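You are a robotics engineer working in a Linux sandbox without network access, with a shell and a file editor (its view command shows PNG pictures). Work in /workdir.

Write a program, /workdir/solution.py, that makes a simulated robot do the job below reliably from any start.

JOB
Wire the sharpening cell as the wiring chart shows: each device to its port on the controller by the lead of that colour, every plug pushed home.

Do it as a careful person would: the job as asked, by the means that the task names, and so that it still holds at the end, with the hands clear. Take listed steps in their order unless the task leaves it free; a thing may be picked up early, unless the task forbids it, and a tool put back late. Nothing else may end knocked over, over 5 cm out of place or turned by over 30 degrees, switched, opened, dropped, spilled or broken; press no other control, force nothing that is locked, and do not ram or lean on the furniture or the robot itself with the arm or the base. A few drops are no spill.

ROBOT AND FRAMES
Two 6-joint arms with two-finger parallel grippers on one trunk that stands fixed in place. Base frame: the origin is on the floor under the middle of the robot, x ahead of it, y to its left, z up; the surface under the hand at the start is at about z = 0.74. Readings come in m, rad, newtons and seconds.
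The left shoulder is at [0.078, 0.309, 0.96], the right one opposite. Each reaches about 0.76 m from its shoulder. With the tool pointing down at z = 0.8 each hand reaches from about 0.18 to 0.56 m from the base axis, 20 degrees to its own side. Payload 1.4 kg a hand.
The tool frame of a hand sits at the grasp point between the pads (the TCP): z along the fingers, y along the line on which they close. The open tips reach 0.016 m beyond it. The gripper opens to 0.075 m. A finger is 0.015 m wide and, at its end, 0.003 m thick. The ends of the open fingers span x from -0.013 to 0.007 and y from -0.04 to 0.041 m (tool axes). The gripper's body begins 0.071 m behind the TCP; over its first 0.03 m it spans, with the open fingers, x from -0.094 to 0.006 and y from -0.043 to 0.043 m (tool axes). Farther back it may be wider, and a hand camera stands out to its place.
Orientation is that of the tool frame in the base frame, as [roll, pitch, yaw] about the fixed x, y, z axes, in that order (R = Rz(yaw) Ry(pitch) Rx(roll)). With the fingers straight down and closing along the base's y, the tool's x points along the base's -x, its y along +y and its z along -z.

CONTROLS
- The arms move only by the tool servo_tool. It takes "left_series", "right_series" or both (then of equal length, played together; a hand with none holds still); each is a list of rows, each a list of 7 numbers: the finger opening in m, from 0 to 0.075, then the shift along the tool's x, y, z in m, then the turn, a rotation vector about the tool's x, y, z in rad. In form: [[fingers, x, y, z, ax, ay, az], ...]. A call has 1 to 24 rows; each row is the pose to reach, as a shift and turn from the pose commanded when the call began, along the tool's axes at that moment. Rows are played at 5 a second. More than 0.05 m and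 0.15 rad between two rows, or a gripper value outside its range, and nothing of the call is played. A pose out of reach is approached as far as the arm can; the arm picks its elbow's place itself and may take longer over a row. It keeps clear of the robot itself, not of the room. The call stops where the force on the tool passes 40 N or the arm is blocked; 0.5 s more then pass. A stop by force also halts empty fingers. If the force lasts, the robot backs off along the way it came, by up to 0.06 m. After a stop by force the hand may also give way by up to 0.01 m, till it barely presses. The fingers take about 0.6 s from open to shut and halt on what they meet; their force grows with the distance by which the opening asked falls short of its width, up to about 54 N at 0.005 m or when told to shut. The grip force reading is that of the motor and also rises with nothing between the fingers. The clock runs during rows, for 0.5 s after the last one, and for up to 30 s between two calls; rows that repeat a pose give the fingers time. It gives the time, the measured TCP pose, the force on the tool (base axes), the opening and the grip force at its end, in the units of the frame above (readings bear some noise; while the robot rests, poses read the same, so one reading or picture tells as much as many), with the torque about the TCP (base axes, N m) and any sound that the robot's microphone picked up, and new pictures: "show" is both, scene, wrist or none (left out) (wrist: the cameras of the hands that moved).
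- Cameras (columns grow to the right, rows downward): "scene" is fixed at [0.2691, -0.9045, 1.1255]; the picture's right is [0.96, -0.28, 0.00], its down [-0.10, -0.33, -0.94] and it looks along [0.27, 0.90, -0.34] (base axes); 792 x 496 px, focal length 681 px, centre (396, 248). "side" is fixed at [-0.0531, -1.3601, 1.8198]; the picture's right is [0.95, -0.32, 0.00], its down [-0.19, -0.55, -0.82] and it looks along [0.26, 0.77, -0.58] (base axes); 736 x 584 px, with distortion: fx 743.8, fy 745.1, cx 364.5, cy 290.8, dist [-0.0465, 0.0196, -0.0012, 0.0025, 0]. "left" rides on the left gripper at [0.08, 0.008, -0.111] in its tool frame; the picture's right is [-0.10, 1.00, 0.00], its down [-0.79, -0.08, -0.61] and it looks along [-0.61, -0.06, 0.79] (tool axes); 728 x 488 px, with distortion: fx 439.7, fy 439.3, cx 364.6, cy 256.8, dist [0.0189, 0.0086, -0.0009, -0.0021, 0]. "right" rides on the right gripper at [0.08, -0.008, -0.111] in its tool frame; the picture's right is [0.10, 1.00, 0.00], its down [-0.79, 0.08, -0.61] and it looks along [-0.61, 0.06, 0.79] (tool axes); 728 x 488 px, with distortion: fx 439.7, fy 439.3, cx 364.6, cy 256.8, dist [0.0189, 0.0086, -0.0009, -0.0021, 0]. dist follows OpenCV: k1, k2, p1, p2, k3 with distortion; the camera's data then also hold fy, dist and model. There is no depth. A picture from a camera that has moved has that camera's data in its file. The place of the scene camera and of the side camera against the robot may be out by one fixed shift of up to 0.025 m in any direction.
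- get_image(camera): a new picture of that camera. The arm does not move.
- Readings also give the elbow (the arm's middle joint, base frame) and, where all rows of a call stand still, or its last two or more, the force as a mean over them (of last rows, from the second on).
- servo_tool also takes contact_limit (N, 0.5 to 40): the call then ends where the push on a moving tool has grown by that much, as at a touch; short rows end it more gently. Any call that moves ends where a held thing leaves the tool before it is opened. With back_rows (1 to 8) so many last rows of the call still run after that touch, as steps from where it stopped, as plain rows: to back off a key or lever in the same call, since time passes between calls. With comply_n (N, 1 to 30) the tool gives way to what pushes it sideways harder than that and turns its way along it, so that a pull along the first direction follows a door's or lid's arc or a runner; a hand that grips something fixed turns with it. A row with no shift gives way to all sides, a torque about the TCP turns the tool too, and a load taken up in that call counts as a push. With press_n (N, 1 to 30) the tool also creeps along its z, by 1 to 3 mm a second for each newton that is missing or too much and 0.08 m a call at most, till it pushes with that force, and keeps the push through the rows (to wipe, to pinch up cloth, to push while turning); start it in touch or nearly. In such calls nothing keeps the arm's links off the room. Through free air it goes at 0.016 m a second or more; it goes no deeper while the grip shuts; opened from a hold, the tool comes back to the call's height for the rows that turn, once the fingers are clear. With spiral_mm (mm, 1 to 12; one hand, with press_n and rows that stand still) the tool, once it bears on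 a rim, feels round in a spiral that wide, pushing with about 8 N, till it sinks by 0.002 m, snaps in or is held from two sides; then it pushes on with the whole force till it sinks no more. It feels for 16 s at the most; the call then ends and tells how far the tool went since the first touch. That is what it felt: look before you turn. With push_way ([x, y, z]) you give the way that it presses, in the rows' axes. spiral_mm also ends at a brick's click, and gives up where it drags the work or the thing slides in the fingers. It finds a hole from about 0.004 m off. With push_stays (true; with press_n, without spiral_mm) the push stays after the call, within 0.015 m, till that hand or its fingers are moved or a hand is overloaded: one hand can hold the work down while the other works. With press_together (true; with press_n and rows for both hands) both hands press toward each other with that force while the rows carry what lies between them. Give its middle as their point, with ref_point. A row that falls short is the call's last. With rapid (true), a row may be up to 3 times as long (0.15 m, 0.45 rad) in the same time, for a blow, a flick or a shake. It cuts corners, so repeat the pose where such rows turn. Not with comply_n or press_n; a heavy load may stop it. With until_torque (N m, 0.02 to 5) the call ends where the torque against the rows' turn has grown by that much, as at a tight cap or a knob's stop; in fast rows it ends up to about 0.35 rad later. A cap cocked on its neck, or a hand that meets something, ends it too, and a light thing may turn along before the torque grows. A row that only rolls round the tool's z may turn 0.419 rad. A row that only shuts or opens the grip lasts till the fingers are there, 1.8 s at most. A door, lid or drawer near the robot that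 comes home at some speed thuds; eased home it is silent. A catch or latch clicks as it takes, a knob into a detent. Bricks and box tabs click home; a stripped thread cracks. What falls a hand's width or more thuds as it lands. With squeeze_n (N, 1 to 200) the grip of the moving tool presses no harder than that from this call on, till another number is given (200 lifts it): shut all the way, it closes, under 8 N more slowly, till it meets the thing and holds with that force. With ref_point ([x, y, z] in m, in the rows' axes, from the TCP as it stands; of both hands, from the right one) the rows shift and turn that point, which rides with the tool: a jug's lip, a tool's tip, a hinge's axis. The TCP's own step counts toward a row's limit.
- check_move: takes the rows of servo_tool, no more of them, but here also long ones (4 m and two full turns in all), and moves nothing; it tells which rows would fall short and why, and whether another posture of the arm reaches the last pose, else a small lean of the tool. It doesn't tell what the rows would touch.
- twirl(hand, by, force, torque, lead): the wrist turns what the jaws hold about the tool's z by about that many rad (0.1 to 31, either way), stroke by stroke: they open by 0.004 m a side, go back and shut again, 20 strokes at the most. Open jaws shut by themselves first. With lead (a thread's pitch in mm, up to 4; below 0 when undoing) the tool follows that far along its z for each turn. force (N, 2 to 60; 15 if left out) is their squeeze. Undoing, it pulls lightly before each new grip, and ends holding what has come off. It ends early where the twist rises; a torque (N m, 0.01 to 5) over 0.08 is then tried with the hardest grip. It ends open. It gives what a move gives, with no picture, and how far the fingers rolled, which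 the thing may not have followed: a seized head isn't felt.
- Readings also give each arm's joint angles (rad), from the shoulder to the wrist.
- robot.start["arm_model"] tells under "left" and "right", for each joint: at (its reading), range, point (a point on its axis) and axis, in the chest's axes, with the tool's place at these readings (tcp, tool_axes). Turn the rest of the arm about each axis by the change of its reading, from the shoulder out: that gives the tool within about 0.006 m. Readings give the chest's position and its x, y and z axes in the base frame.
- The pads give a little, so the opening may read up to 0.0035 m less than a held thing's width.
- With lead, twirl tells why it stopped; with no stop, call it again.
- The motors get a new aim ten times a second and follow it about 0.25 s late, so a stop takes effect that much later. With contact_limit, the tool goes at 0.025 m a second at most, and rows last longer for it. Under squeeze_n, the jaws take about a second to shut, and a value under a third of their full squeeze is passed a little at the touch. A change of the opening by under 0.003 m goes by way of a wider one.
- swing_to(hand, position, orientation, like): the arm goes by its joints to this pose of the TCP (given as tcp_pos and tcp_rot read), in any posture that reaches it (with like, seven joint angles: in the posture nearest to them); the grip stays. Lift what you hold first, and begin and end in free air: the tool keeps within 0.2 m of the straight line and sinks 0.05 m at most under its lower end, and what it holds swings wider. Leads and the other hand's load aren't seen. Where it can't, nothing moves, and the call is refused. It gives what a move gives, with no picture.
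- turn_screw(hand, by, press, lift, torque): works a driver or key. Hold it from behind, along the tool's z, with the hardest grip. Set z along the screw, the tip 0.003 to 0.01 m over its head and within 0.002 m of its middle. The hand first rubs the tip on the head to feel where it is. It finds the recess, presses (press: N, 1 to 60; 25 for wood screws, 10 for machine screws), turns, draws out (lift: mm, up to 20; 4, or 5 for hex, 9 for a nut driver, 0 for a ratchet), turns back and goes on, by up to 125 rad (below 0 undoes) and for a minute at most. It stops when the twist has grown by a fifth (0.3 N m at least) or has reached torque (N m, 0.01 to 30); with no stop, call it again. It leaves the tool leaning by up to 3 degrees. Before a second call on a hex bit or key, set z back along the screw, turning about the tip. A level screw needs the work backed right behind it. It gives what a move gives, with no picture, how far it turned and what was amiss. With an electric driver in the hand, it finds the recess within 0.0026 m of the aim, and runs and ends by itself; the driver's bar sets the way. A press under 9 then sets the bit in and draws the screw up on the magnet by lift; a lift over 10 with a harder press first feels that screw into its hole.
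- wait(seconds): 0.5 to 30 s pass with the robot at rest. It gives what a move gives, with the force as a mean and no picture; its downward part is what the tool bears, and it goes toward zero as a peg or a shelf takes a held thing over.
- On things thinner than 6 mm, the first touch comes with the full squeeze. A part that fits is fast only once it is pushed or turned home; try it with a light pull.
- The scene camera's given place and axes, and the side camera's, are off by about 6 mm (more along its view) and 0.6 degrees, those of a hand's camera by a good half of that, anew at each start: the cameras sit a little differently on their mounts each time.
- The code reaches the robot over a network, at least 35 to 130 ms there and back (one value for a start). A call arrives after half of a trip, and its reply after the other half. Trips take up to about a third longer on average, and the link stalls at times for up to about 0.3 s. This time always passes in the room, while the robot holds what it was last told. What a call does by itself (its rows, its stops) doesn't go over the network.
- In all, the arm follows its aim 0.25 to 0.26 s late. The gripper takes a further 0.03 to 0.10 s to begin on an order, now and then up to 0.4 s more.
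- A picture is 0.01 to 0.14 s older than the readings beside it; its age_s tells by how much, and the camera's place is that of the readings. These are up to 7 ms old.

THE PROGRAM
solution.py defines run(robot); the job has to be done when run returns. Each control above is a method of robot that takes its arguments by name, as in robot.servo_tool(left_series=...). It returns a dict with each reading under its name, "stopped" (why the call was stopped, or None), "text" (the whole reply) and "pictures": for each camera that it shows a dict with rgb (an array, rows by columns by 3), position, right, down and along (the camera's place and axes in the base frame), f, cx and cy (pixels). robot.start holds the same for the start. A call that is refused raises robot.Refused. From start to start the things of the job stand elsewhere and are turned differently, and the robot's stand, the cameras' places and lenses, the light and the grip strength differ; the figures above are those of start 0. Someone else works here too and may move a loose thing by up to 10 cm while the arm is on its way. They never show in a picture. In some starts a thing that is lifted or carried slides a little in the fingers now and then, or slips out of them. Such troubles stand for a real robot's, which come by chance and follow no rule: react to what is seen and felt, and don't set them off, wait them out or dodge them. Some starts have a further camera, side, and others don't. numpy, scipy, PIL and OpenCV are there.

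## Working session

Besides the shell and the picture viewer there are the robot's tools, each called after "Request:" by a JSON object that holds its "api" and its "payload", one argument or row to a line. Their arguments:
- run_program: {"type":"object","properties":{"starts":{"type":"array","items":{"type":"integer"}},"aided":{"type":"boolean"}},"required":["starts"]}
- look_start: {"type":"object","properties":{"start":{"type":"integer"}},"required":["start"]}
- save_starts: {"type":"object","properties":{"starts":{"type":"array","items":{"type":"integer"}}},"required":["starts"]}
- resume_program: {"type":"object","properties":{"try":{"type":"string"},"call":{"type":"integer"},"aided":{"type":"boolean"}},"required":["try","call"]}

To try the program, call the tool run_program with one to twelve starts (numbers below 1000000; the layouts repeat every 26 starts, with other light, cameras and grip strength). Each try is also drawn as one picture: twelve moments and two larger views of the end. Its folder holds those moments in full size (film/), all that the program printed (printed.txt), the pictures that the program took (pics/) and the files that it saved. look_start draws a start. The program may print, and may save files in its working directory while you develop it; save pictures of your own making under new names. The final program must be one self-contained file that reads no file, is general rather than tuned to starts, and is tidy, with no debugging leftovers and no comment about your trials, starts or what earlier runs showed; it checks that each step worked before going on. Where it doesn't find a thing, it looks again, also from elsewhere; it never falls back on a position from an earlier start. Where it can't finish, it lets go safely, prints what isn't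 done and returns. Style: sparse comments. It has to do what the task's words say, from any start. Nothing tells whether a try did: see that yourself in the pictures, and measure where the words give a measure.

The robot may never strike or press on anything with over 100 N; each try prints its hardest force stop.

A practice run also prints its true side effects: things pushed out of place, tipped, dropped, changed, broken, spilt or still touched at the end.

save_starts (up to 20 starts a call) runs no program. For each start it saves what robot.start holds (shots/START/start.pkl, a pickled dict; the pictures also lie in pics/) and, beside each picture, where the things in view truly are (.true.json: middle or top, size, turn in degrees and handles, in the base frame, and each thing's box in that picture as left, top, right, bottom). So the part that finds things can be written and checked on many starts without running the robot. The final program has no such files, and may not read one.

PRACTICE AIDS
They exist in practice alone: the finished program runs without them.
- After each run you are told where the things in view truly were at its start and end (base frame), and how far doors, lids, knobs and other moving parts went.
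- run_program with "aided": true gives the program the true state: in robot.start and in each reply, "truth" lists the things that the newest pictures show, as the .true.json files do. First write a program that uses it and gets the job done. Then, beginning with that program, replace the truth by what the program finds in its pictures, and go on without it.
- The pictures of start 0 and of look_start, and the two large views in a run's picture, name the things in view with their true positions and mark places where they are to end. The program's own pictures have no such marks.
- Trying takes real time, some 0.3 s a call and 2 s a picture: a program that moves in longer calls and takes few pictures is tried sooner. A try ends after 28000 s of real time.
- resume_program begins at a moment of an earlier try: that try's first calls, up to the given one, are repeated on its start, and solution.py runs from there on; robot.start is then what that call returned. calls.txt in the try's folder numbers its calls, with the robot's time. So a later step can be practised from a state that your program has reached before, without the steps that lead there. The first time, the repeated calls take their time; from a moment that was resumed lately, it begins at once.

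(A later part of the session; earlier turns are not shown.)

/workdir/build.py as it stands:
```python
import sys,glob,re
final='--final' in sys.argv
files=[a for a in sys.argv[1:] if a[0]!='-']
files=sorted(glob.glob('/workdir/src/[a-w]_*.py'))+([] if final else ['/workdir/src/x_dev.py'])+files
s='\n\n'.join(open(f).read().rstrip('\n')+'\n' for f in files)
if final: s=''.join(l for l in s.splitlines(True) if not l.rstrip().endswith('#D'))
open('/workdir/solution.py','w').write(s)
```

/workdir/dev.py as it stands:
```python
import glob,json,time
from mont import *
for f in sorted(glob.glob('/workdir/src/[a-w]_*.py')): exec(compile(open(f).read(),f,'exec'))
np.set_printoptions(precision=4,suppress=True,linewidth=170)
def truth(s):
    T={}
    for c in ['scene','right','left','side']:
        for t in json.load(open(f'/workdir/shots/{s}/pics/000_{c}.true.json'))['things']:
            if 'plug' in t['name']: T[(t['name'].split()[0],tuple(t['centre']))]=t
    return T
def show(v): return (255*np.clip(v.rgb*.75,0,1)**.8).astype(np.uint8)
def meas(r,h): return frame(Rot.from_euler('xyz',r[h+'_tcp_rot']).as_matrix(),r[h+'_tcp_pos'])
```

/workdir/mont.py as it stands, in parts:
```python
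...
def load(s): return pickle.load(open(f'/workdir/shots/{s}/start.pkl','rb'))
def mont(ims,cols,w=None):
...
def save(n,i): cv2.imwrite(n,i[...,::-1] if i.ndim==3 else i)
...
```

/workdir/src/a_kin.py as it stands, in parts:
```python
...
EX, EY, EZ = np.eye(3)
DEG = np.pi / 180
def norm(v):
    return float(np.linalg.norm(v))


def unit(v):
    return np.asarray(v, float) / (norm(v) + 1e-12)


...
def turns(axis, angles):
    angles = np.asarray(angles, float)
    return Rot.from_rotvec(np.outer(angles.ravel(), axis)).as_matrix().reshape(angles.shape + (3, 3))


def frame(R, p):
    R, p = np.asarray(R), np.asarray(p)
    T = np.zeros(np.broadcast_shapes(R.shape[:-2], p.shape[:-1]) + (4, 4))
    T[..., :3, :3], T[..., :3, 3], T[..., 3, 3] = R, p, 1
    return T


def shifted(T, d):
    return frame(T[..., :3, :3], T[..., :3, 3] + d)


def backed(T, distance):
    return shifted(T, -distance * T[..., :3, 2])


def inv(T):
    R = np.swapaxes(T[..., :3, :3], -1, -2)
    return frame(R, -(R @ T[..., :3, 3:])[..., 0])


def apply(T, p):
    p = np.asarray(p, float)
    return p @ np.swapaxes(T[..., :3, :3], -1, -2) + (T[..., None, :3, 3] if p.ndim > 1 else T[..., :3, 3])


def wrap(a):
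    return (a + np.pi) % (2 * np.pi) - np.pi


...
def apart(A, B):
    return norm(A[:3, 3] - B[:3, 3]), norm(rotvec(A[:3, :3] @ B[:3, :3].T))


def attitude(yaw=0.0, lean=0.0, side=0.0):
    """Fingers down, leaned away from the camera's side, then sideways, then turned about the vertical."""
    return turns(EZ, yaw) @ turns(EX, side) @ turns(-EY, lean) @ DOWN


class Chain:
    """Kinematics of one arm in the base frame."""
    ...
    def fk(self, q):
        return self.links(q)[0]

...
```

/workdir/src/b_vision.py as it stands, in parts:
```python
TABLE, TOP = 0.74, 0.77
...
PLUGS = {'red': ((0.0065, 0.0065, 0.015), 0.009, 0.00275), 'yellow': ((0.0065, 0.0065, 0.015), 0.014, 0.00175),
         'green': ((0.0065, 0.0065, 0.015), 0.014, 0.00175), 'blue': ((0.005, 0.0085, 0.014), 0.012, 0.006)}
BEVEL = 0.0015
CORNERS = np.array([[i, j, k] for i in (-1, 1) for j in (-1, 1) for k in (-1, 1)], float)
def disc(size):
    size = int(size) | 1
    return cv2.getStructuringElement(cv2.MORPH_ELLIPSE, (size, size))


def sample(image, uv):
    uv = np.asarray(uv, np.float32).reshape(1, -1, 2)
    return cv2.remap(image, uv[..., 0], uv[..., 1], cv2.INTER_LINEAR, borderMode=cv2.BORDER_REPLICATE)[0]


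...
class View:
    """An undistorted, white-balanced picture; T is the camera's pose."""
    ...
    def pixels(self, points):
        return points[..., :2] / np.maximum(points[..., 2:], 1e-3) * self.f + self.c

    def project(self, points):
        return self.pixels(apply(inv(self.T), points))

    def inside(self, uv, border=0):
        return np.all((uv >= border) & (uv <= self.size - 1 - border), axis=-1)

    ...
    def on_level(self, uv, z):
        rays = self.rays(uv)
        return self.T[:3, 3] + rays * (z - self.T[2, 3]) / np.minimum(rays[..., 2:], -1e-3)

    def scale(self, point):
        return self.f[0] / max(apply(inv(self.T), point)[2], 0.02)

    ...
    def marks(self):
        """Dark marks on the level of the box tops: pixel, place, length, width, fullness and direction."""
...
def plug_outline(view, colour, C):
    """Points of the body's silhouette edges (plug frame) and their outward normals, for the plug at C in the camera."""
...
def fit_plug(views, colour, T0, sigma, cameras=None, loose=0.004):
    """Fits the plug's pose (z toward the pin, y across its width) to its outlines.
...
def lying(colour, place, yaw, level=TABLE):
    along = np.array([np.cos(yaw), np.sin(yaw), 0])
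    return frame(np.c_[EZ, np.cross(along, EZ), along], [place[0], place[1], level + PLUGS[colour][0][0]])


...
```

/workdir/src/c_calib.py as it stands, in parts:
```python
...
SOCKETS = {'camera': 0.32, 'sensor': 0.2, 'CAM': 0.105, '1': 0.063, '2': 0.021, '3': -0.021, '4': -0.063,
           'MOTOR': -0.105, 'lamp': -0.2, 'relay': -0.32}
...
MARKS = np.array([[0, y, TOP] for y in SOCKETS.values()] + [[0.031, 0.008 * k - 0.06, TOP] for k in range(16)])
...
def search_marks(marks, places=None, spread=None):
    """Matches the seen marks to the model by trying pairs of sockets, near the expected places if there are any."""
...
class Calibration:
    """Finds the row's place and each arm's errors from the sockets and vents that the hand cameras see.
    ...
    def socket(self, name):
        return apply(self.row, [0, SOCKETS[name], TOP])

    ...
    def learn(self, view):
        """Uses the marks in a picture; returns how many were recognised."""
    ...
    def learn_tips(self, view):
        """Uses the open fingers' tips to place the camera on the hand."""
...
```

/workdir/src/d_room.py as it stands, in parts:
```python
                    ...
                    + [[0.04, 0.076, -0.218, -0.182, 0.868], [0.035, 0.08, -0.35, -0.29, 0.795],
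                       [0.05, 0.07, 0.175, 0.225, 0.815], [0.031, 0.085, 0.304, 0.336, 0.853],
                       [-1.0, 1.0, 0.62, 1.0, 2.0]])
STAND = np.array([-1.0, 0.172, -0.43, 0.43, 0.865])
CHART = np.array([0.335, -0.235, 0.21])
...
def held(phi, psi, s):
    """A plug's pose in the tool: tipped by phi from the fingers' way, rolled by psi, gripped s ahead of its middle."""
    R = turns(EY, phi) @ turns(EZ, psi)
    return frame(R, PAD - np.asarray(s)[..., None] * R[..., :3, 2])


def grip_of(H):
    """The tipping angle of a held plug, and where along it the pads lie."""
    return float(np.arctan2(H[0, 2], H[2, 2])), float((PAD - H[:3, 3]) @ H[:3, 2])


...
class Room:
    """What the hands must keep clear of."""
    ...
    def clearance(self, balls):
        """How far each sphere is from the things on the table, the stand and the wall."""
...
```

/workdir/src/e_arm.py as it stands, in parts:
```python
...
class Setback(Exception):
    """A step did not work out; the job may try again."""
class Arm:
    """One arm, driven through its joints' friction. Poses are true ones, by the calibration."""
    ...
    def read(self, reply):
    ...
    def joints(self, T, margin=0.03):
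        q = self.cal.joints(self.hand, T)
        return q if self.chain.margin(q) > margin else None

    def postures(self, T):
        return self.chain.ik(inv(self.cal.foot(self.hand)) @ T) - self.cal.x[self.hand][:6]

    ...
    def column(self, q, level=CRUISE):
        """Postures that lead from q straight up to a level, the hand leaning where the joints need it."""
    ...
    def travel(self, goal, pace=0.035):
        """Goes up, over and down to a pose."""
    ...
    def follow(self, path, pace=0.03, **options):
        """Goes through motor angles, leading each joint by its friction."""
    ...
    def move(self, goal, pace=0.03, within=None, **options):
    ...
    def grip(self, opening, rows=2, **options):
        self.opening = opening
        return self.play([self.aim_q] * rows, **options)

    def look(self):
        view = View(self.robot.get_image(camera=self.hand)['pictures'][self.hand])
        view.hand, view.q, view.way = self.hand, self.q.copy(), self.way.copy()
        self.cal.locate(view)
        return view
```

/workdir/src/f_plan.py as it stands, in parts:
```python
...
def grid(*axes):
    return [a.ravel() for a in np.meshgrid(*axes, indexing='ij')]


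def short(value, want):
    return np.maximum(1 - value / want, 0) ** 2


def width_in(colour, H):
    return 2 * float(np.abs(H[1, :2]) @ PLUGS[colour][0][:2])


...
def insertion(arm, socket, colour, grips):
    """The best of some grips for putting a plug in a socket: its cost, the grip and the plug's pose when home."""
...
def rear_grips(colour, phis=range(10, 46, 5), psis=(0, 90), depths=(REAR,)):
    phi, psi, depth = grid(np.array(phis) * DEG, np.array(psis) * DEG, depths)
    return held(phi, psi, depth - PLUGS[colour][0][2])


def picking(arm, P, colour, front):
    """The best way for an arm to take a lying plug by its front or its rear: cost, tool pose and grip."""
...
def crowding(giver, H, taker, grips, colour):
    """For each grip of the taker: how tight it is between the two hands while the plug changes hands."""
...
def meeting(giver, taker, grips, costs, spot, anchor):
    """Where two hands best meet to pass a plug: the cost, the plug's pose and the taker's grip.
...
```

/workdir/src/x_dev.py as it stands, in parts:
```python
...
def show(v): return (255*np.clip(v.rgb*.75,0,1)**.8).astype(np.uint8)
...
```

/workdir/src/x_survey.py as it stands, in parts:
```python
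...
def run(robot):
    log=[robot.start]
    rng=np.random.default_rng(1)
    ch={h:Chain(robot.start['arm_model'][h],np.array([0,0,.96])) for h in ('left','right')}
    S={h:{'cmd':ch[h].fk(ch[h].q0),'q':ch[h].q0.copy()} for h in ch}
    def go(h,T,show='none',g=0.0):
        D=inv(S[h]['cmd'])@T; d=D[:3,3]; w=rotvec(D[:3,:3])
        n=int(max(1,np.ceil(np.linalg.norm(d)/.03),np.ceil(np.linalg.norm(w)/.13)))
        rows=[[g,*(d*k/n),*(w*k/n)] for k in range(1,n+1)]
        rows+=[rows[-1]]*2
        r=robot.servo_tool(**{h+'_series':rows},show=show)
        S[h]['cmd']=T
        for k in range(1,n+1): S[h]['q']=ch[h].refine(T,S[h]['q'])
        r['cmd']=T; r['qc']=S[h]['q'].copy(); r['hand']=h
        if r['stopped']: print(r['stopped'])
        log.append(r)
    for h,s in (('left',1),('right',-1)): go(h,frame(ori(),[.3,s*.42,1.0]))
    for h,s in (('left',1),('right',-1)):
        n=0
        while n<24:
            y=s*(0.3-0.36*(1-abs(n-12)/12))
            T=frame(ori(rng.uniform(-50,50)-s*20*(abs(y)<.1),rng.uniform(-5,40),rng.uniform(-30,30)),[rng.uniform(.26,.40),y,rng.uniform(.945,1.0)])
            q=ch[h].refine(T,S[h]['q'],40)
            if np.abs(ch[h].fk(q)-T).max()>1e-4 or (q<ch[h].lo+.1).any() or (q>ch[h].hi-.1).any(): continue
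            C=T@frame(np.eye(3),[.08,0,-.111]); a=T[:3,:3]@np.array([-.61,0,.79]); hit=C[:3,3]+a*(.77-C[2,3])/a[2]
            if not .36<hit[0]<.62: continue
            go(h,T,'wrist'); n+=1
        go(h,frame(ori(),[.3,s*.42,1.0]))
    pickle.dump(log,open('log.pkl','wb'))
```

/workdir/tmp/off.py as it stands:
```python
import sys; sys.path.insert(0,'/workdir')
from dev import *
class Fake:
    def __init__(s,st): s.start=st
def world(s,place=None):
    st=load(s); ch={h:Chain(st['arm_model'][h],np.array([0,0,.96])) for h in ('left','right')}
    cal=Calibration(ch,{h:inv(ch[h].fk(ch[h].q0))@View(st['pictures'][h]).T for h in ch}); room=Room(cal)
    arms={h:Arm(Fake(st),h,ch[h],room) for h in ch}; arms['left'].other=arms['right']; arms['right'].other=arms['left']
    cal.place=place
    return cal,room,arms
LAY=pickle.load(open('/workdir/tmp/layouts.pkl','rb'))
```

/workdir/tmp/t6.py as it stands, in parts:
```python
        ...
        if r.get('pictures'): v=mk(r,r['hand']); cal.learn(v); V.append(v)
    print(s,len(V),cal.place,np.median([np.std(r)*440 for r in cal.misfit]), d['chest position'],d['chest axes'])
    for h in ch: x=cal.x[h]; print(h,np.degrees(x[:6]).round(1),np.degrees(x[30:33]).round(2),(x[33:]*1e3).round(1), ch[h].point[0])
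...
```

```bash
cd /workdir && python3 - <<'E'
s=open('/workdir/src/d_room.py').read()
s=s.replace("[0.05, 0.07, 0.175, 0.225, 0.815], [0.031, 0.085, 0.304, 0.336, 0.853],\n                       [-1.0,","[0.05, 0.07, 0.175, 0.225, 0.815], [0.046, 0.085, 0.304, 0.336, 0.853],\n                       [0.031, 0.05, 0.309, 0.331, 0.836], [-1.0,")
s=s.replace("STAND = np.array([-1.0, 0.172, -0.43, 0.43, 0.865])","STAND = np.array([-1.0, 0.168, -0.43, 0.43, 0.853])")
open('/workdir/src/d_room.py','w').write(s)
s=open('/workdir/src/f_plan.py').read()
s+='''

def viewpoint(arm, target, distance, shun=()):
    """A pose from which the hand camera sees a place clear of the fingers, from another side than those in shun."""
    yaw, lean, side = grid(np.arange(-90, 91, 15) * DEG, np.arange(-15, 46, 7.5) * DEG, np.arange(-2, 3) * 12 * DEG)
    mount, R = arm.cal.mount(arm.hand), attitude(yaw, lean, side)
    ray = R @ mount[:3, :3] @ unit([0, -0.27, 1])
    T = frame(R, target - distance * ray - R @ mount[:3, 3])
    T = shifted(T, -ray * (np.maximum(0.89 - T[:, 2, 3], 0) / np.maximum(-ray[:, 2], 0.3))[:, None])
    q = arm.postures(T)
    margin = arm.chain.margin(q)
    cost = np.where(margin > 0.05, 4 * (1 + ray[:, 2]) + short(margin, 0.25) + 0.3 * side ** 2 + 0.1 * yaw ** 2, np.inf)
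    for other in shun:
        cost += 2 * short(np.linalg.norm(ray - other, axis=1), 0.6)
    ok = np.isfinite(cost)
    if ok.any():
        sight = target - np.linspace(0.025, 0.2, 8)[:, None] * ray[ok, None]
        cost[ok] += np.where(arm.clearance(q[ok]) > 0.02, 0, np.inf)
        cost[ok] += 2 * short(np.maximum(arm.room.clearance(np.insert(sight, 3, 0, axis=2)).min(1), 0), 0.02)
    best = cost.argmin()
    return cost[best], T[best], ray[best]
'''
open('/workdir/src/f_plan.py','w').write(s)
E
cat > src/g_find.py <<'E'
LAMP = np.array([[0.058 + 0.023 * np.cos(a), -0.2 + 0.023 * np.sin(a), z]
                 for a in np.arange(12) * np.pi / 6 for z in (0.785, 0.872)])


def cable_at_rear(view, colour, C):
    """How much more of the colour continues behind a plug's body than ahead of it, from -1 to 1."""
    half = PLUGS[colour][0]
    tint = cv2.dilate(view.tint(colour), disc(3))
    outline = cv2.convexHull(view.pixels(apply(C, CORNERS * half)).astype(np.float32))
    seen = []
    for way in (-1, 1):
        uv = view.pixels(apply(C, np.outer(way * (half[2] + np.arange(0.002, 0.02, 0.0015)), EZ)))
        uv = uv[[cv2.pointPolygonTest(outline, (float(u), float(v)), True) < -2 for u, v in uv]][:6]
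        seen.append(sample(tint, uv).mean() if len(uv) else 0.0)
    return float(seen[0] - seen[1])


def fit_lying(view, colour, P):
    """Fits a plug that lies near the pose P; returns its pose and how well it fits."""
    flat = frame(np.eye(3), [0, 0, 0])
    P, agree, disagree = fit_plug([view], colour, flat @ P, [0.01, 0.01, 0.0015, 0.03, 0.03, 0.4])
    return P, agree - 0.6 * disagree


def find_plugs(view, colour, room):
    """The loose plugs of a colour in a picture, the best seen first."""
    mask = (view.tint(colour) > 0.5).astype(np.uint8)
    sockets = [CORNERS * [0.011, 0.011, 0.019] + [0, SOCKETS[name], TOP + 0.019] for name in room.plugged]
    for body in [LAMP] + sockets:
        points = apply(inv(view.T) @ room.cal.row, body)
        if points[:, 2].min() > 0.02:
            cv2.fillConvexPoly(mask, cv2.convexHull(np.round(view.pixels(points)).astype(np.int32)), 0)
    depth = cv2.distanceTransform(mask, cv2.DIST_L2, 5)
    v, u = np.nonzero(mask)
    places = view.on_level(np.c_[u, v], TABLE + 0.006)
    thick = np.zeros(mask.shape, np.float32)
    thick[v, u] = (depth[v, u] - 0.5) * apply(inv(view.T), places)[:, 2] / view.f[0] * (places[:, 0] < 0.85)
    count, labels = cv2.connectedComponents((thick > 0.0036).astype(np.uint8))
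    found = []
    for i in range(1, count):
        v, u = np.nonzero(labels == i)
        if len(u) < 8 or not 0.0044 < thick[v, u].max() < 0.016:
            continue
        for level in (TABLE, TOP):
            core = view.on_level(np.c_[u, v], level + 0.006)[:, :2]
            middle = np.average(core, axis=0, weights=thick[v, u] - 0.0035)
            if level == TOP and room.level(middle) != TOP:
                continue
            along = np.linalg.eigh(np.cov(core.T))[1][:, 1]
            for yaw in np.arctan2(along[1], along[0]) + np.array([0, np.pi]):
                P, score = fit_lying(view, colour, lying(colour, middle, yaw, level))
                rear = cable_at_rear(view, colour, view.fitted)
                if score > 0.25 and rear > 0.15:
                    found.append((score + 0.3 * rear, P))
    found.sort(key=lambda item: -item[0])
    return [(score, P) for k, (score, P) in enumerate(found)
            if all(norm(view.project(P[:3, 3]) - view.project(Q[:3, 3])) > 0.011 * view.scale(P[:3, 3])
                   for _, Q in found[:k])]
E
cat > tmp/a.py <<'E'
from off import *
ims=[]
for s in range(0,26):
    pl,plugs=LAY[s]
    if pl is None: continue
    cal,room,arms=world(s,pl); st=load(s); o=[]
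    for h in ('left','right'):
        v=View(st['pictures'][h]); im=show(v); t=time.time()
        m=v.marks(); p=search_marks(m)
        if len(p)>3: cal.place=np.mean(m[p[:,1],2:4]-MARKS[p[:,0],:2],0)
        for c in PLUGS:
            for sc,P in find_plugs(v,c,room):
                d=[(norm(P[:2,3]-np.array(p[:2])),wrap(np.arctan2(P[1,2],P[0,2])-(y-90)*DEG)/DEG) for k,p,y in plugs if k==c]; d=min(d)
                o.append('%s%s %.2f (%d,%d)%s'%(h[0].upper(),c[0],sc,d[0]*1e3,d[1],'!!!' if d[0]>.05 or abs(d[1])>20 else ''))
                U=v.project(apply(P,[[0,0,0],[0,0,.04]])).astype(int); cv2.arrowedLine(im,tuple(U[0].tolist()),tuple(U[1].tolist()),(255,0,255),2)
        if s<6: ims.append(im)
    print(s,' '.join(o),round(time.time()-t,2))
save('/workdir/tmp/b.png',mont(ims,4,2000))
E
cd tmp && time python3 a.py
```

```text
0 Ly 1.27 (25,-2) Rr 1.14 (6,-1) Ry 0.96 (2,3) Rg 1.03 (4,-2) Rg 0.91 (3,4) Rb 0.55 (7,8) 0.42
1 Lr 0.42 (31,-49)!!! Ly 0.58 (44,0) Rr 0.68 (24,-10) Ry 1.22 (15,-6) Rg 1.11 (30,0) 0.36
2 Ly 1.26 (6,-3) Ly 1.07 (7,-3) Lg 1.13 (6,-3) Lb 1.23 (6,4) Rr 0.58 (19,169)!!! Ry 1.30 (19,1) Rg 1.14 (18,5) Rg 1.11 (19,-1) Rb 1.29 (23,5) 0.44
3 Ly 1.29 (13,1) Lg 1.23 (14,-2) Lb 0.97 (7,1) Ry 1.29 (51,-1)!!! Rg 1.28 (55,-1)!!! Rg 1.28 (47,-3) Rb 1.21 (112,5)!!! 0.37
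4 Lr 0.74 (33,-3) Ly 1.29 (20,-1) Ly 1.26 (13,0) Lg 1.24 (34,-1) Lb 1.28 (15,0) Ry 0.67 (51,3)!!! Rb 0.71 (61,0)!!! 0.22
5 Ly 1.13 (8,0) Ly 1.13 (16,3) Lg 1.11 (11,0) Lb 0.60 (29,4) Rr 0.83 (21,4) Ry 0.65 (19,4) Rg 1.04 (10,1) Rg 0.80 (13,4) 0.37
6 Lr 1.29 (58,-3)!!! Ly 1.28 (33,-3) Ly 1.28 (43,-3) Lb 1.14 (34,-4) Rr 0.92 (35,0) Ry 0.70 (29,1) Rg 0.90 (32,-5) Rg 0.80 (30,2) 0.45
7 Ly 1.10 (23,-5) Rr 1.09 (9,0) Ry 1.03 (12,5) Ry 0.66 (22,6) Rg 0.93 (7,4) 0.37
9 Lr 1.29 (53,4)!!! Ly 1.26 (10,5) Ly 0.88 (22,4) Lb 0.49 (12,-4) Rg 1.06 (14,0) Rg 0.60 (21,5) 0.48
10 Lr 1.08 (17,7) Lr 1.03 (12,6) Ly 1.08 (17,1) Ly 0.67 (14,-1) Lb 0.41 (19,8) Rr 0.98 (12,-4) 0.15
11 Lr 1.22 (18,2) Ly 1.14 (5,-1) Lg 1.16 (5,-2) Lg 1.15 (10,0) Lb 1.04 (10,3) Lb 1.01 (14,3) Ry 0.50 (135,-80)!!! Rg 0.76 (29,4) Rg 0.62 (96,-65)!!! 0.36
12 Ly 1.16 (25,0) Rg 1.21 (23,6) Rg 1.21 (31,0) 0.25
13 Lr 0.79 (34,0) Ly 0.77 (34,-1) Ly 0.58 (41,-3) Lb 0.39 (39,10) Rg 1.23 (33,6) 0.15
14 Ly 1.29 (47,-1) Lb 1.29 (28,0) Rr 0.90 (21,5) Ry 1.06 (18,3) Rg 1.05 (15,-2) Rb 0.81 (31,5) Rb 0.69 (35,2) 0.39
15 Ly 1.29 (16,0) Lg 1.29 (21,0) Lb 1.17 (20,0) Lb 1.10 (12,4) Rr 1.06 (11,1) Ry 1.02 (10,2) Rg 0.87 (5,3) 0.32
16 Lr 1.16 (22,2) Ly 1.11 (14,0) Ly 1.01 (8,-1) Lg 0.96 (14,4) Lg 0.94 (10,-1) Lb 0.98 (18,8) Rr 0.91 (14,-4) Ry 1.16 (16,-2) Rg 0.72 (16,-6) Rb 1.11 (25,1) 0.33
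17 Lb 0.84 (38,11) Rr 1.05 (21,0) Rg 0.93 (21,-2) Rb 1.12 (34,0) Rb 0.97 (47,-5) 0.32
18 Ly 1.20 (4,5) Ly 1.19 (11,1) Lg 1.17 (15,4) Rr 1.17 (31,0) 0.18
19 Ly 1.19 (20,-2) Ly 1.17 (15,-1) Lg 1.10 (15,1) Lb 1.16 (18,5) Rr 0.72 (42,3) Ry 1.28 (25,5) Rg 1.26 (29,6) Rb 1.28 (39,9) 0.35
20 Lr 1.27 (47,-2) Ly 1.22 (23,-3) Lg 1.17 (28,-4) Rr 1.19 (24,0) Rg 1.21 (40,0) 0.22
21 Lg 0.55 (60,-9)!!! Rr 1.18 (6,-1) Rg 0.86 (11,3) 0.31
22 Lr 0.77 (35,-4) Ly 1.15 (16,-1) Lg 0.50 (26,-5) Lb 0.78 (24,3) Rg 1.27 (36,2) Rb 0.77 (75,5)!!! 0.28
23 Lr 0.60 (37,5) Ly 1.11 (23,0) Lg 0.69 (19,-4) Lb 1.04 (15,2) Rr 0.53 (35,-8) Ry 1.07 (6,-2) Ry 0.92 (9,-2) Rg 0.73 (22,-8) Rb 1.01 (25,-2) 0.39
24 Lr 0.91 (31,3) Ly 0.66 (19,-6) Rr 0.84 (22,-5) Rr 0.77 (19,0) Ry 1.25 (20,2) Ry 0.52 (129,133)!!! Rg 0.83 (80,149)!!! 0.38
25 Ly 1.30 (28,-2) Ly 1.25 (30,0) Lg 1.04 (31,2) Lb 0.67 (28,-8) Rg 0.85 (10,-2) Rg 0.74 (112,-30)!!! 0.29
real	0m21.637s
user	0m21.862s
sys	0m1.163s
```

View /workdir/tmp/b.png

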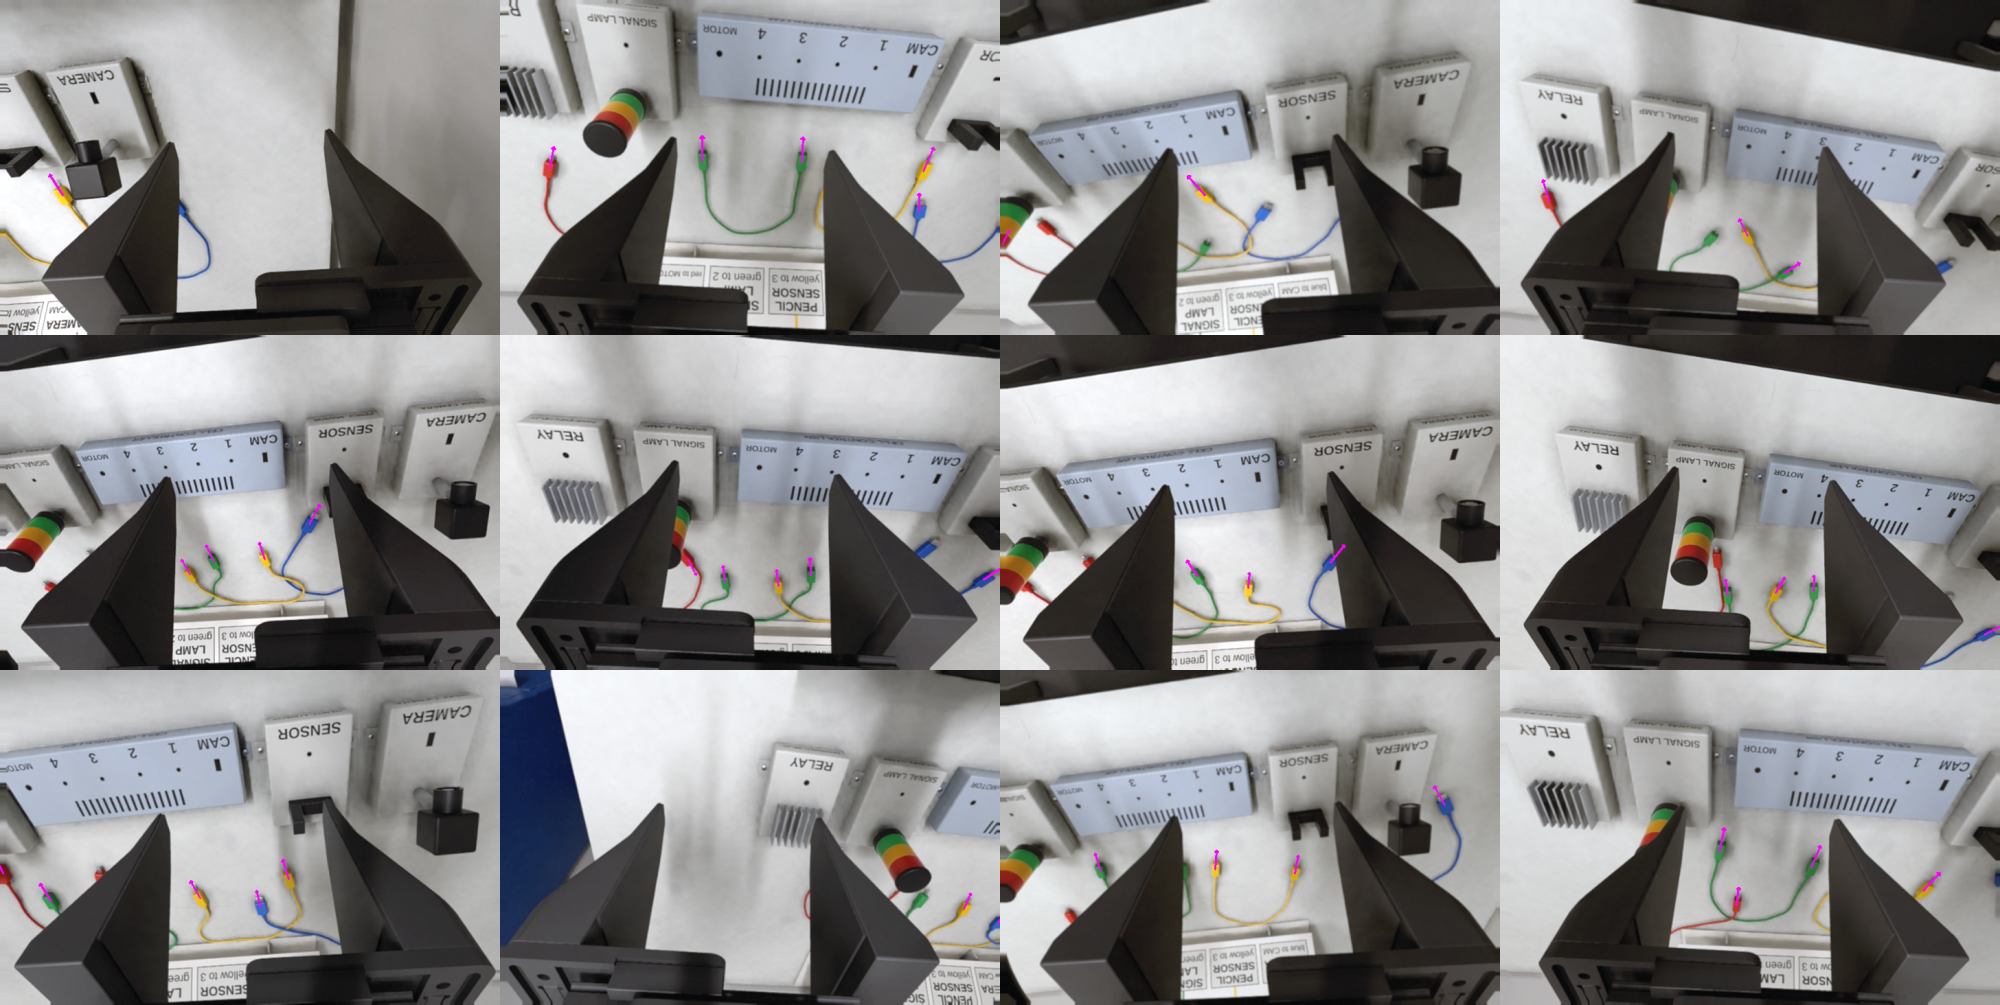

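```bash
cd /workdir && cat > src/h_job.py <<'E'
WIRING = {'blue': ('CAM', 'camera'), 'yellow': ('3', 'sensor'), 'green': ('2', 'lamp'), 'red': ('MOTOR', 'relay')}
SQUEEZE = 200


def between_pads(H):
    """The pose that a plug takes when the pads shut on it."""
    phi, _ = grip_of(H)
    R = turns(-EY, phi) @ H[:3, :3]
    psi = np.round(np.arctan2(R[1, 0], R[0, 0]) / (np.pi / 2)) * np.pi / 2
    return frame(held(phi, psi, 0.0)[:3, :3], H[:3, 3] * [1, 0, 1])


def pin_tip(colour):
    half, pin, _ = PLUGS[colour]
    return EZ * (half[2] + pin)


class Job:
    def __init__(self, robot):
        start = robot.start
        chains = {hand: Chain(start['arm_model'][hand], np.round(start['chest position'], 3)) for hand in ('left', 'right')}
        mounts = {hand: inv(chain.fk(chain.q0)) @ View(start['pictures'][hand]).T for hand, chain in chains.items()}
        self.cal = Calibration(chains, mounts)
        self.room = Room(self.cal)
        self.arms = [Arm(robot, hand, chain, self.room) for hand, chain in chains.items()]
        self.arms[0].other, self.arms[1].other = self.arms[::-1]
        self.loose = {colour: [] for colour in WIRING}

    def park(self, arm):
        T = frame(attitude(0, 25 * DEG), [0.3, 0.36 * arm.side, 1.04])
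        if apart(arm.T, T)[0] > 0.03:
            arm.travel(T)

    def survey(self):
        """Finds the row of boxes and calibrates both arms on it."""
        for arm in self.arms:
            self.park(arm)
        for arm in self.arms[::-1]:
            for x, y in ((0.33, 0.05), (0.38, 0.0), (0.29, 0.0), (0.36, 0.14), (0.42, 0.08), (0.33, -0.08)):
                arm.travel(frame(attitude(0, 5 * DEG), [x, y * arm.side, 0.98]))
                view = arm.look()
                self.cal.learn_tips(view)
                if self.cal.learn(view):
                    break
            else:
                raise Setback('the controller was not found')
            for x, y, z, yaw, lean, side in ((0.02, 0.0, 0.9, -25, 25, 0), (-0.03, -0.04, 0.93, -30, 10, -20),
                                             (0.0, 0.05, 0.88, 10, 15, 15), (0.0, 0.14, 0.95, -60, 0, 0),
                                             (0.0, 0.28, 0.95, 0, 10, 0)):
                T = frame(attitude(arm.side * yaw * DEG, lean * DEG, arm.side * side * DEG),
                          [*(self.cal.place + [x, y * arm.side]), z])
                q = arm.joints(T)
                if q is not None and arm.clearance(q[None])[0] > 0.015:
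                    arm.travel(T)
                    view = arm.look()
                    self.cal.learn_tips(view)
                    self.cal.learn(view)
            self.park(arm)
        say('survey', self.cal.place, [len(t) for t in self.cal.tips.values()], len(self.cal.sights))  #D

    def look_at(self, place, shun):
        """Looks at a place with the hand that sees it best, and notes the loose plugs in the picture."""
        target = np.r_[place, TABLE]
        (cost, T, ray), arm = min(((viewpoint(arm, target, 0.3, shun), arm) for arm in self.arms), key=lambda o: o[0][0])
        if not np.isfinite(cost):
            return None
        shun.append(ray)
        self.park(arm.other)
        arm.opening = 0.0
        arm.travel(T)
        return arm.look()

    def find(self, colour):
        """The poses of a lead's loose plugs."""
        port, device = WIRING[colour]
        count = 2 - len(self.room.plugged & {port, device})
        row_x, y = self.cal.place[0], self.cal.place[1] + (SOCKETS[port] + SOCKETS[device]) / 2
        first = np.mean([P[:2, 3] for P in self.loose[colour]], axis=0) if self.loose[colour] else [row_x + 0.17, y]
        places = [first, first] + [[row_x + dx, y + dy] for dx, dy in ((0.17, 0.14), (0.17, -0.14), (0.0, 0.0), (0.17, 0.0))]
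        found, shun = [], []
        for k, place in enumerate(places):
            view = self.look_at(place, shun)
            if view is None:
                continue
            for score, P in find_plugs(view, colour, self.room):
                if score > 0.6 and all(norm(P[:3, 3] - Q[:3, 3]) > 0.025 for Q in found):
                    found.append(P)
            dump('find', view, colour, [inv(view.T) @ P for P in found])  #D
            if len(found) >= count or found and k >= 2:
                break
        if not found:
            raise Setback('no loose %s plug is in sight' % colour)
        self.loose[colour] = found
        return found

    def in_hand(self, arm, colour, helped=False):
        """Looks how the plug sits in the fingers, if helped with the other hand's camera too."""
        views = [arm.look()] + ([arm.other.look()] if helped else [])
        cameras = [views[0].mount] + [inv(views[0].tool) @ view.T for view in views[1:]]
        H, agree, disagree = fit_plug(views, colour, arm.plug, [0.002, 0.0005, 0.002, 0.01, 0.15 if helped else 0.03, 0.01],
                                      cameras)
        say('in hand', arm.hand, gripinfo(arm.plug), '->', gripinfo(H), agree, disagree, arm.gap)  #D
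        dump('hand', views, colour)  #D
        arm.plug = H
        return views[0]

    def shut(self, arm, colour, H):
        arm.grip(0.0, 4, squeeze_n=SQUEEZE)
        H = between_pads(H)
        say('shut', arm.hand, gripinfo(H), arm.gap, arm.reply['stopped'])  #D
        if abs(arm.gap + 0.0012 - width_in(colour, H)) > 0.002:
            raise Setback('the %s plug was not gripped' % colour)
        arm.plug = H

    def pick(self, arm, colour, P, front):
        self.park(arm.other)
        arm.opening = 2 * PLUGS[colour][0][1] + SPREAD
        arm.travel(shifted(picking(arm, P, colour, front)[1], 0.055 * EZ))
        view = arm.look()
        near = [Q for _, Q in find_plugs(view, colour, self.room) if norm(Q[:3, 3] - P[:3, 3]) < 0.025]
        dump('hover', view, colour, [inv(view.T) @ Q for Q in near])  #D
        if not near:
            raise Setback('the %s plug is no longer where it was' % colour)
        say('hover', (near[0] - P)[:3, 3] * 1e3)  #D
        P = near[0]
        cost, T, _ = picking(arm, P, colour, front)
        if not np.isfinite(cost):
            raise Setback('the %s plug is out of reach' % colour)
        hold = inv(P) @ T
        arm.move(shifted(T, 0.018 * EZ), 0.015, 0.002)
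        view = arm.look()
        Q, score = fit_lying(view, colour, P)
        dump('low', view, colour)  #D
        say('low', (Q - P)[:3, 3] * 1e3, score, truthof(view, Q, colour))  #D
        if score < 0.4:
            raise Setback('the %s plug is no longer where it was' % colour)
        P, T = Q, Q @ hold
        arm.move(shifted(T, 0.002 * EZ), 0.006, 0.001)
        arm.move(shifted(T, -0.003 * EZ), 0.003)
        say('touch', (arm.T - T)[:3, 3] * 1e3)  #D
        self.shut(arm, colour, inv(arm.T) @ P)
        arm.follow(arm.column(arm.q, P[2, 3] + 0.04), 0.015)
        self.in_hand(arm, colour)

    def hand_over(self, giver, colour, grips, costs, spot, anchor):
        taker = giver.other
        costs = costs + crowding(giver, giver.plug, taker, grips, colour)
        cost, P, G = meeting(giver, taker, grips, costs, spot, anchor)
        if not np.isfinite(cost):
            raise Setback('the hands cannot meet to pass the %s plug' % colour)
        say('meet', giver.hand, cost, P[:3, 3], P[:3, 2], gripinfo(G))  #D
        giver.travel(P @ inv(giver.plug), 0.025)
        self.in_hand(giver, colour)
        P = giver.T @ giver.plug
        taker.opening = width_in(colour, G) + SPREAD + 0.012
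        taker.travel(backed(P @ inv(G), 0.05))
        for back in (0.03, 0.012):
            taker.move(backed(P @ inv(G), back), 0.012, 0.002)
            views = [taker.look(), giver.look()]
            Q, agree, disagree = fit_plug(views, colour, P, [0.003] * 3 + [0.05] * 3)
            say('take', (inv(taker.T) @ Q - inv(taker.T) @ P)[:3, 3] * 1e3, np.degrees(apart(P, Q)[1]), agree, disagree)  #D
            dump('take', views, colour)  #D
            P = Q
            taker.opening = width_in(colour, G) + SPREAD
        taker.move(P @ inv(G), 0.005, 0.0008)
        self.shut(taker, colour, inv(taker.T) @ P)
        giver.grip(width_in(colour, giver.plug) + SPREAD, 3)
        giver.plug = None
        giver.move(backed(giver.T, 0.035), 0.01)
        self.in_hand(taker, colour, True)
        giver.move(backed(giver.T, 0.03), 0.02)
        self.park(giver)

    def bring(self, colour, socket):
        """Gets a loose plug of the lead into a hand, gripped so that it can go into the socket."""
        plugs = self.find(colour)
        fits = {arm: insertion(arm, socket, colour, rear_grips(colour))[0] for arm in self.arms}
        options = [(picking(arm, P, colour, front)[0] + (fits[arm.other] if front else fits[arm] + 3), k, arm, front)
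                   for k, P in enumerate(plugs) for arm in self.arms for front in (True, False)]
        cost, k, arm, front = min(options, key=lambda option: option[0])
        say('plan', colour, socket, cost, plugs[k][:3, 3], plugs[k][:3, 2], arm.hand, front)  #D
        if not np.isfinite(cost):
            raise Setback('the %s plug is out of reach' % colour)
        P = plugs.pop(k)
        ends = [self.cal.socket(name) + 0.07 * EZ for name in WIRING[colour] if name in self.room.plugged]
        anchor = (ends + [apply(Q, [0, 0, -0.06]) for Q in plugs + [P]])[0]
        spot = np.r_[(P[:2, 3] + self.cal.socket(socket)[:2]) / 2, 0.91]
        self.pick(arm, colour, P, front)
        if not front:
            phi, psi = grid(np.array([120, 135, 150, 165, -135, -120, -105]) * DEG, np.arange(4) * np.pi / 2)
            keep = np.abs(np.sin(psi)) < 0.5 if colour == 'blue' else slice(None)
            grips = held(phi[keep], psi[keep], PLUGS[colour][0][2] - FRONT)
            self.hand_over(arm, colour, grips, np.zeros(len(grips)), spot, anchor)
            arm = arm.other
        grips = rear_grips(colour, range(15, 41, 5), (0, 90, 180, 270), (REAR, REAR - 0.002))
        costs = np.array([insertion(arm.other, socket, colour, G[None])[0] for G in grips]) + np.resize([0, 1], len(grips))
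        self.hand_over(arm, colour, grips, costs, spot, anchor)
        return arm.other
E
cat > src/x_dev.py <<'E'
import pickle, time
np.set_printoptions(precision=3,suppress=True,linewidth=200)
NUM=[0]; LOG=[]
def show(v): return (255*np.clip(v.rgb*.75,0,1)**.8).astype(np.uint8)
def fmt(a):
    if isinstance(a,(float,np.floating)): return '%.4g'%a if abs(a)<.1 else '%.2f'%a
    if isinstance(a,np.ndarray) and a.dtype.kind=='f': return '('+' '.join(('%.3f' if np.abs(a).max()<1.001 else '%.1f')%x for x in a.ravel())+')'
    return str(a)
def say(*a):
    t=CALLS[0] if 'CALLS' in globals() else 0
    with open('log.txt','a') as f: f.write('%4d '%t+' '.join(fmt(x) for x in a)+'\n')
def gripinfo(H):
    phi,s=grip_of(H); R=turns(-EY,phi)@H[:3,:3]; off=(PAD-H[:3,3])@np.cross(EY,H[:3,2])
    return '[phi %.1f psi %.0f s %.1f off %.1f y %.1f]'%(phi/DEG,np.arctan2(R[1,0],R[0,0])/DEG,s*1e3,off*1e3,H[1,3]*1e3)
def draw_plug(im,v,colour,C,col=(255,0,255)):
    half,pin,_=PLUGS[colour]
    p,n=plug_outline(v,colour,C); P=apply(C,p); uv=v.pixels(P)+n*(BEVEL*v.f[0]/P[:,2])[:,None]
    for u in np.vstack([uv,v.pixels(apply(C,[[0,0,half[2]+pin]]))]):
        if v.inside(u,1): im[int(round(u[1])),int(round(u[0]))]=col
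    return im
def crop(im,u,r=90,k=2):
    return cv2.resize(cv2.getRectSubPix(im,(2*r,2*r),(float(round(u[0]))+.5,float(round(u[1]))+.5)),None,fx=k,fy=k,interpolation=cv2.INTER_NEAREST)
def put(n,im): cv2.imwrite(n+'.jpg',im[...,::-1],[1,93])
def dump(tag,views,colour,Cs=None,marks=()):
    n='d%04d_%s'%(CALLS[0],tag)
    if Cs is not None:
        im=show(views)
        for C in Cs:
            try: draw_plug(im,views,colour,C)
            except Exception: pass
        return put(n,im)
    o=[]
    for v in views if isinstance(views,list) else [views]:
        im=show(v)
        try:
            draw_plug(im,v,colour,v.fitted)
            for m in marks:
                u=np.round(v.project(m)).astype(int)
                if v.inside(u,1): im[u[1],u[0]]=(0,255,255)
            o.append(crop(im,np.clip(v.pixels(v.fitted[:3,3]),90,v.size-90)))
        except Exception: o.append(cv2.resize(im,(360,360)))
    put(n,np.hstack(o))
TRUTH=[None]; CALLS=[0]
def truthof(view,P,colour):
    T=TRUTH[0]
    if not T: return ''
    T=[t for t in (T['things'] if isinstance(T,dict) else T) if t['name']==colour+' plug']
    if not T: return ''
    half,pin,_=PLUGS[colour]; c=apply(P,[0,0,pin/2-.0035])
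    t=min(T,key=lambda t:norm(t['centre']-c))
    return 'TRUE %s tilt %s yaw %s'%(fmt((c-t['centre'])*1e3),t.get('tilt'),t.get('yaw'))
class Spy:
    def __init__(s,robot): s.r=robot; s.start=robot.start; s.Refused=robot.Refused
    def __getattr__(s,n):
        def f(**k):
            r=getattr(s.r,n)(**k); CALLS[0]+=1
            if r.get('truth'): TRUTH[0]=r['truth']
            ex={a:b for a,b in r.items() if 'out of reach' in a or 'sound' in a or 'heard' in a or 'micro' in a}
            if ex or r.get('stopped'): say('   !',n,r.get('stopped'),ex)
            return r
        return f
def job_save(job,name=None,**kw):
    rs=[a.robot for a in job.arms]
    for a in job.arms: a.robot=None; a.reply={k:v for k,v in a.reply.items() if k!='pictures'}
    d=lambda o:{k:v for k,v in o.__dict__.items()}
    S=dict(cal={k:v for k,v in d(job.cal).items() if k!='chains'},chains={h:d(c) for h,c in job.cal.chains.items()},room={k:v for k,v in d(job.room).items() if k!='cal'},
        arms=[{k:v for k,v in d(a).items() if k not in('chain','cal','room','other')} for a in job.arms],job={k:v for k,v in d(job).items() if k not in('cal','room','arms','robot')},calls=CALLS[0],kw=kw)
    pickle.dump(S,open(name or 's%04d.pkl'%CALLS[0],'wb'))
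    for a,r in zip(job.arms,rs): a.robot=r
def job_load(robot,name):
    S=pickle.load(open(name,'rb'))
    def mk(C,d): o=C.__new__(C); o.__dict__.update(d); return o
    job=mk(Job,S['job']); job.robot=robot; job.cal=mk(Calibration,S['cal']); job.cal.chains={h:mk(Chain,c) for h,c in S['chains'].items()}
    job.room=mk(Room,S['room']); job.room.cal=job.cal; job.arms=[mk(Arm,a) for a in S['arms']]
    for a,b in zip(job.arms,job.arms[::-1]): a.robot,a.chain,a.cal,a.room,a.other=robot,job.cal.chains[a.hand],job.cal,job.room,b
    CALLS[0]=S['calls']; return job,S['kw']
E
cat > src/y_1.py <<'E'
def run(robot):
    robot=Spy(robot); job=Job(robot); job.survey(); job_save(job)
    arm=job.bring('green','2'); job_save(job,hand=arm.hand)
E
mkdir -p old; mv src/y_exp* src/x_id.py src/x_survey.py old/; python3 build.py src/y_1.py; python3 -c "
from mont import *
print([k for k in load(0)])"
```

```text
['stopped', 'text', 'time_s', 'left_tcp_pos', 'left_tcp_rot', 'left_wrist_force', 'left_wrist_torque', 'left_finger_gap', 'left_finger_force', 'left_joint angles', 'left_elbow', 'right_tcp_pos', 'right_tcp_rot', 'right_wrist_force', 'right_wrist_torque', 'right_finger_gap', 'right_finger_force', 'right_joint angles', 'right_elbow', 'chest position', 'chest axes', 'pictures', 'arm_model']
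```

Request:
{"api": "run_program", "payload": {
  "starts": [0,1,2],
  "aided": true
}}

```text
start 0: the program crashed; ended at 8 s after 4 calls; force stops 0; side effects: none; picture: runs/016_start0/film.png
truly, at the start (base frame, m): blue lead middle [0.611, 0.245, 0.742]; blue plug middle [0.493, 0.282, 0.745], turned -73.0 degrees; blue plug middle [0.534, 0.148, 0.745], turned -73.0 degrees; yellow lead middle [0.556, 0.051, 0.743]; yellow plug middle [0.448, 0.116, 0.746], turned -87.0 degrees; yellow plug middle [0.455, -0.023, 0.746], turned -87.0 degrees; green lead middle [0.557, -0.129, 0.743]; green plug middle [0.448, -0.066, 0.746], turned -86.0 degrees; green plug middle [0.457, -0.206, 0.746], turned -86.0 degrees; red lead middle [0.613, -0.397, 0.743]; red plug middle [0.544, -0.294, 0.746], turned -112.0 degrees; red plug middle [0.492, -0.424, 0.746], turned -112.0 degrees; door lever middle [0.039, 0.572, 1.021], turned to -0.0 degrees (shut 0.0, open 40.0)
truly, at the end (base frame, m): blue lead middle [0.611, 0.245, 0.742]; blue plug middle [0.493, 0.282, 0.745], turned -73.0 degrees; blue plug middle [0.534, 0.148, 0.745], turned -73.0 degrees; yellow lead middle [0.556, 0.051, 0.743]; yellow plug middle [0.448, 0.116, 0.746], turned -87.0 degrees; yellow plug middle [0.455, -0.023, 0.746], turned -87.0 degrees; green lead middle [0.557, -0.129, 0.743]; green plug middle [0.448, -0.066, 0.746], turned -86.0 degrees; green plug middle [0.457, -0.206, 0.746], turned -86.0 degrees; red lead middle [0.613, -0.397, 0.743]; red plug middle [0.544, -0.294, 0.746], turned -112.0 degrees; red plug middle [0.492, -0.424, 0.746], turned -112.0 degrees; door lever middle [0.039, 0.572, 1.021], turned to -0.0 degrees (shut 0.0,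 open 40.0); wiring chart middle [0.741, -0.093, 0.888], turned -90.0 degrees
truly, parts that move: door lever turns from 0 (shut) to 40 (open) degrees: -0 at the start, -0 to -0 on the way, -0 at the end
Traceback (most recent call last):
  File "solution.py", line 1358, in run
    robot=Spy(robot); job=Job(robot); job.survey(); job_save(job)
                                      ~~~~~~~~~~^^
  File "solution.py", line 1118, in survey
    arm.travel(frame(attitude(0, 5 * DEG), [x, y * arm.side, 0.98]))
    ~~~~~~~~~~^^^^^^^^^^^^^^^^^^^^^^^^^^^^^^^^^^^^^^^^^^^^^^^^^^^^^^
  File "solution.py", line 765, in travel
    raise Setback('the %s arm cannot reach a pose' % self.hand)
<run_path>.Setback: the right arm cannot reach a pose

start 1: the program ran to its end; ended at 114 s after 77 calls; force stops 0; side effects: wc green lead b is still touched; wc green lead is still touched; picture: runs/016_start1/film.png
truly, at the start (base frame, m): blue lead middle [0.682, 0.117, 0.743]; blue plug middle [0.593, 0.228, 0.745], turned -115.0 degrees; blue plug middle [0.588, 0.09, 0.746], turned -126.0 degrees; yellow lead middle [0.647, -0.003, 0.744]; yellow plug middle [0.525, 0.009, 0.746], turned -66.0 degrees; yellow plug middle [0.58, -0.111, 0.746], turned -60.0 degrees; green lead middle [0.71, -0.16, 0.744]; green plug middle [0.66, -0.027, 0.746], turned -124.0 degrees; green plug middle [0.599, -0.166, 0.746], turned -117.0 degrees; red lead middle [0.664, -0.338, 0.743]; red plug middle [0.557, -0.276, 0.746], turned -86.0 degrees; red plug middle [0.567, -0.416, 0.746], turned -86.0 degrees
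truly, at the end (base frame, m): blue lead middle [0.682, 0.117, 0.743]; blue plug middle [0.593, 0.228, 0.745], turned -115.0 degrees; blue plug middle [0.588, 0.09, 0.746], turned -126.0 degrees; yellow lead middle [0.647, -0.003, 0.744]; yellow plug middle [0.525, 0.009, 0.746], turned -66.0 degrees; yellow plug middle [0.58, -0.111, 0.746], turned -60.0 degrees; green lead middle [0.658, -0.095, 0.851]; green plug middle [0.67, -0.017, 0.746], turned -161.0 degrees; green plug middle [0.531, -0.128, 0.904], turned -21.0 degrees; red lead middle [0.664, -0.338, 0.743]; red plug middle [0.557, -0.276, 0.746], turned -86.0 degrees; red plug middle [0.567, -0.416, 0.746], turned -86.0 degrees; wiring chart middle [0.837, -0.009, 0.888], turned -88.0 degrees
truly, parts that move: door lever turns from 0 (shut) to 40 (open) degrees: -0 at the start, -0 to -0 on the way, -0 at the end

start 2: the program ran to its end; ended at 101 s after 72 calls; force stops 0; side effects: wc green lead a is still touched; wc green lead is still touched; picture: runs/016_start2/film.png
truly, at the start (base frame, m): blue lead middle [0.663, 0.201, 0.742]; blue plug middle [0.601, 0.308, 0.745], turned -116.0 degrees; blue plug middle [0.541, 0.182, 0.745], turned -116.0 degrees; yellow lead middle [0.703, 0.089, 0.745]; yellow plug middle [0.606, 0.106, 0.746], turned -78.0 degrees; yellow plug middle [0.634, -0.031, 0.746], turned -78.0 degrees; green lead middle [0.706, -0.071, 0.743]; green plug middle [0.604, 0.018, 0.746], turned -80.0 degrees; green plug middle [0.629, -0.12, 0.746], turned -80.0 degrees; red lead middle [0.711, -0.227, 0.743]; red plug middle [0.581, -0.181, 0.746], turned -60.0 degrees; red plug middle [0.651, -0.302, 0.746], turned -60.0 degrees
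truly, at the end (base frame, m): blue lead middle [0.663, 0.201, 0.742]; blue plug middle [0.601, 0.308, 0.745], turned -116.0 degrees; blue plug middle [0.541, 0.182, 0.745], turned -116.0 degrees; yellow lead middle [0.707, 0.069, 0.749]; yellow plug middle [0.606, 0.105, 0.746], turned -86.0 degrees; yellow plug middle [0.632, -0.04, 0.748], turned -92.0 degrees; green lead middle [0.635, -0.039, 0.826]; green plug middle [0.519, -0.074, 0.909], turned -29.0 degrees; green plug middle [0.632, -0.125, 0.752], turned 34.0 degrees; red lead middle [0.711, -0.227, 0.743]; red plug middle [0.581, -0.181, 0.746], turned -60.0 degrees; red plug middle [0.651, -0.302, 0.746], turned -60.0 degrees; wiring chart middle [0.836, 0.001, 0.888], turned -90.0 degrees
truly, parts that move: door lever turns from 0 (shut) to 40 (open) degrees: -0 at the start, -0 to -0 on the way, -0 at the end
```

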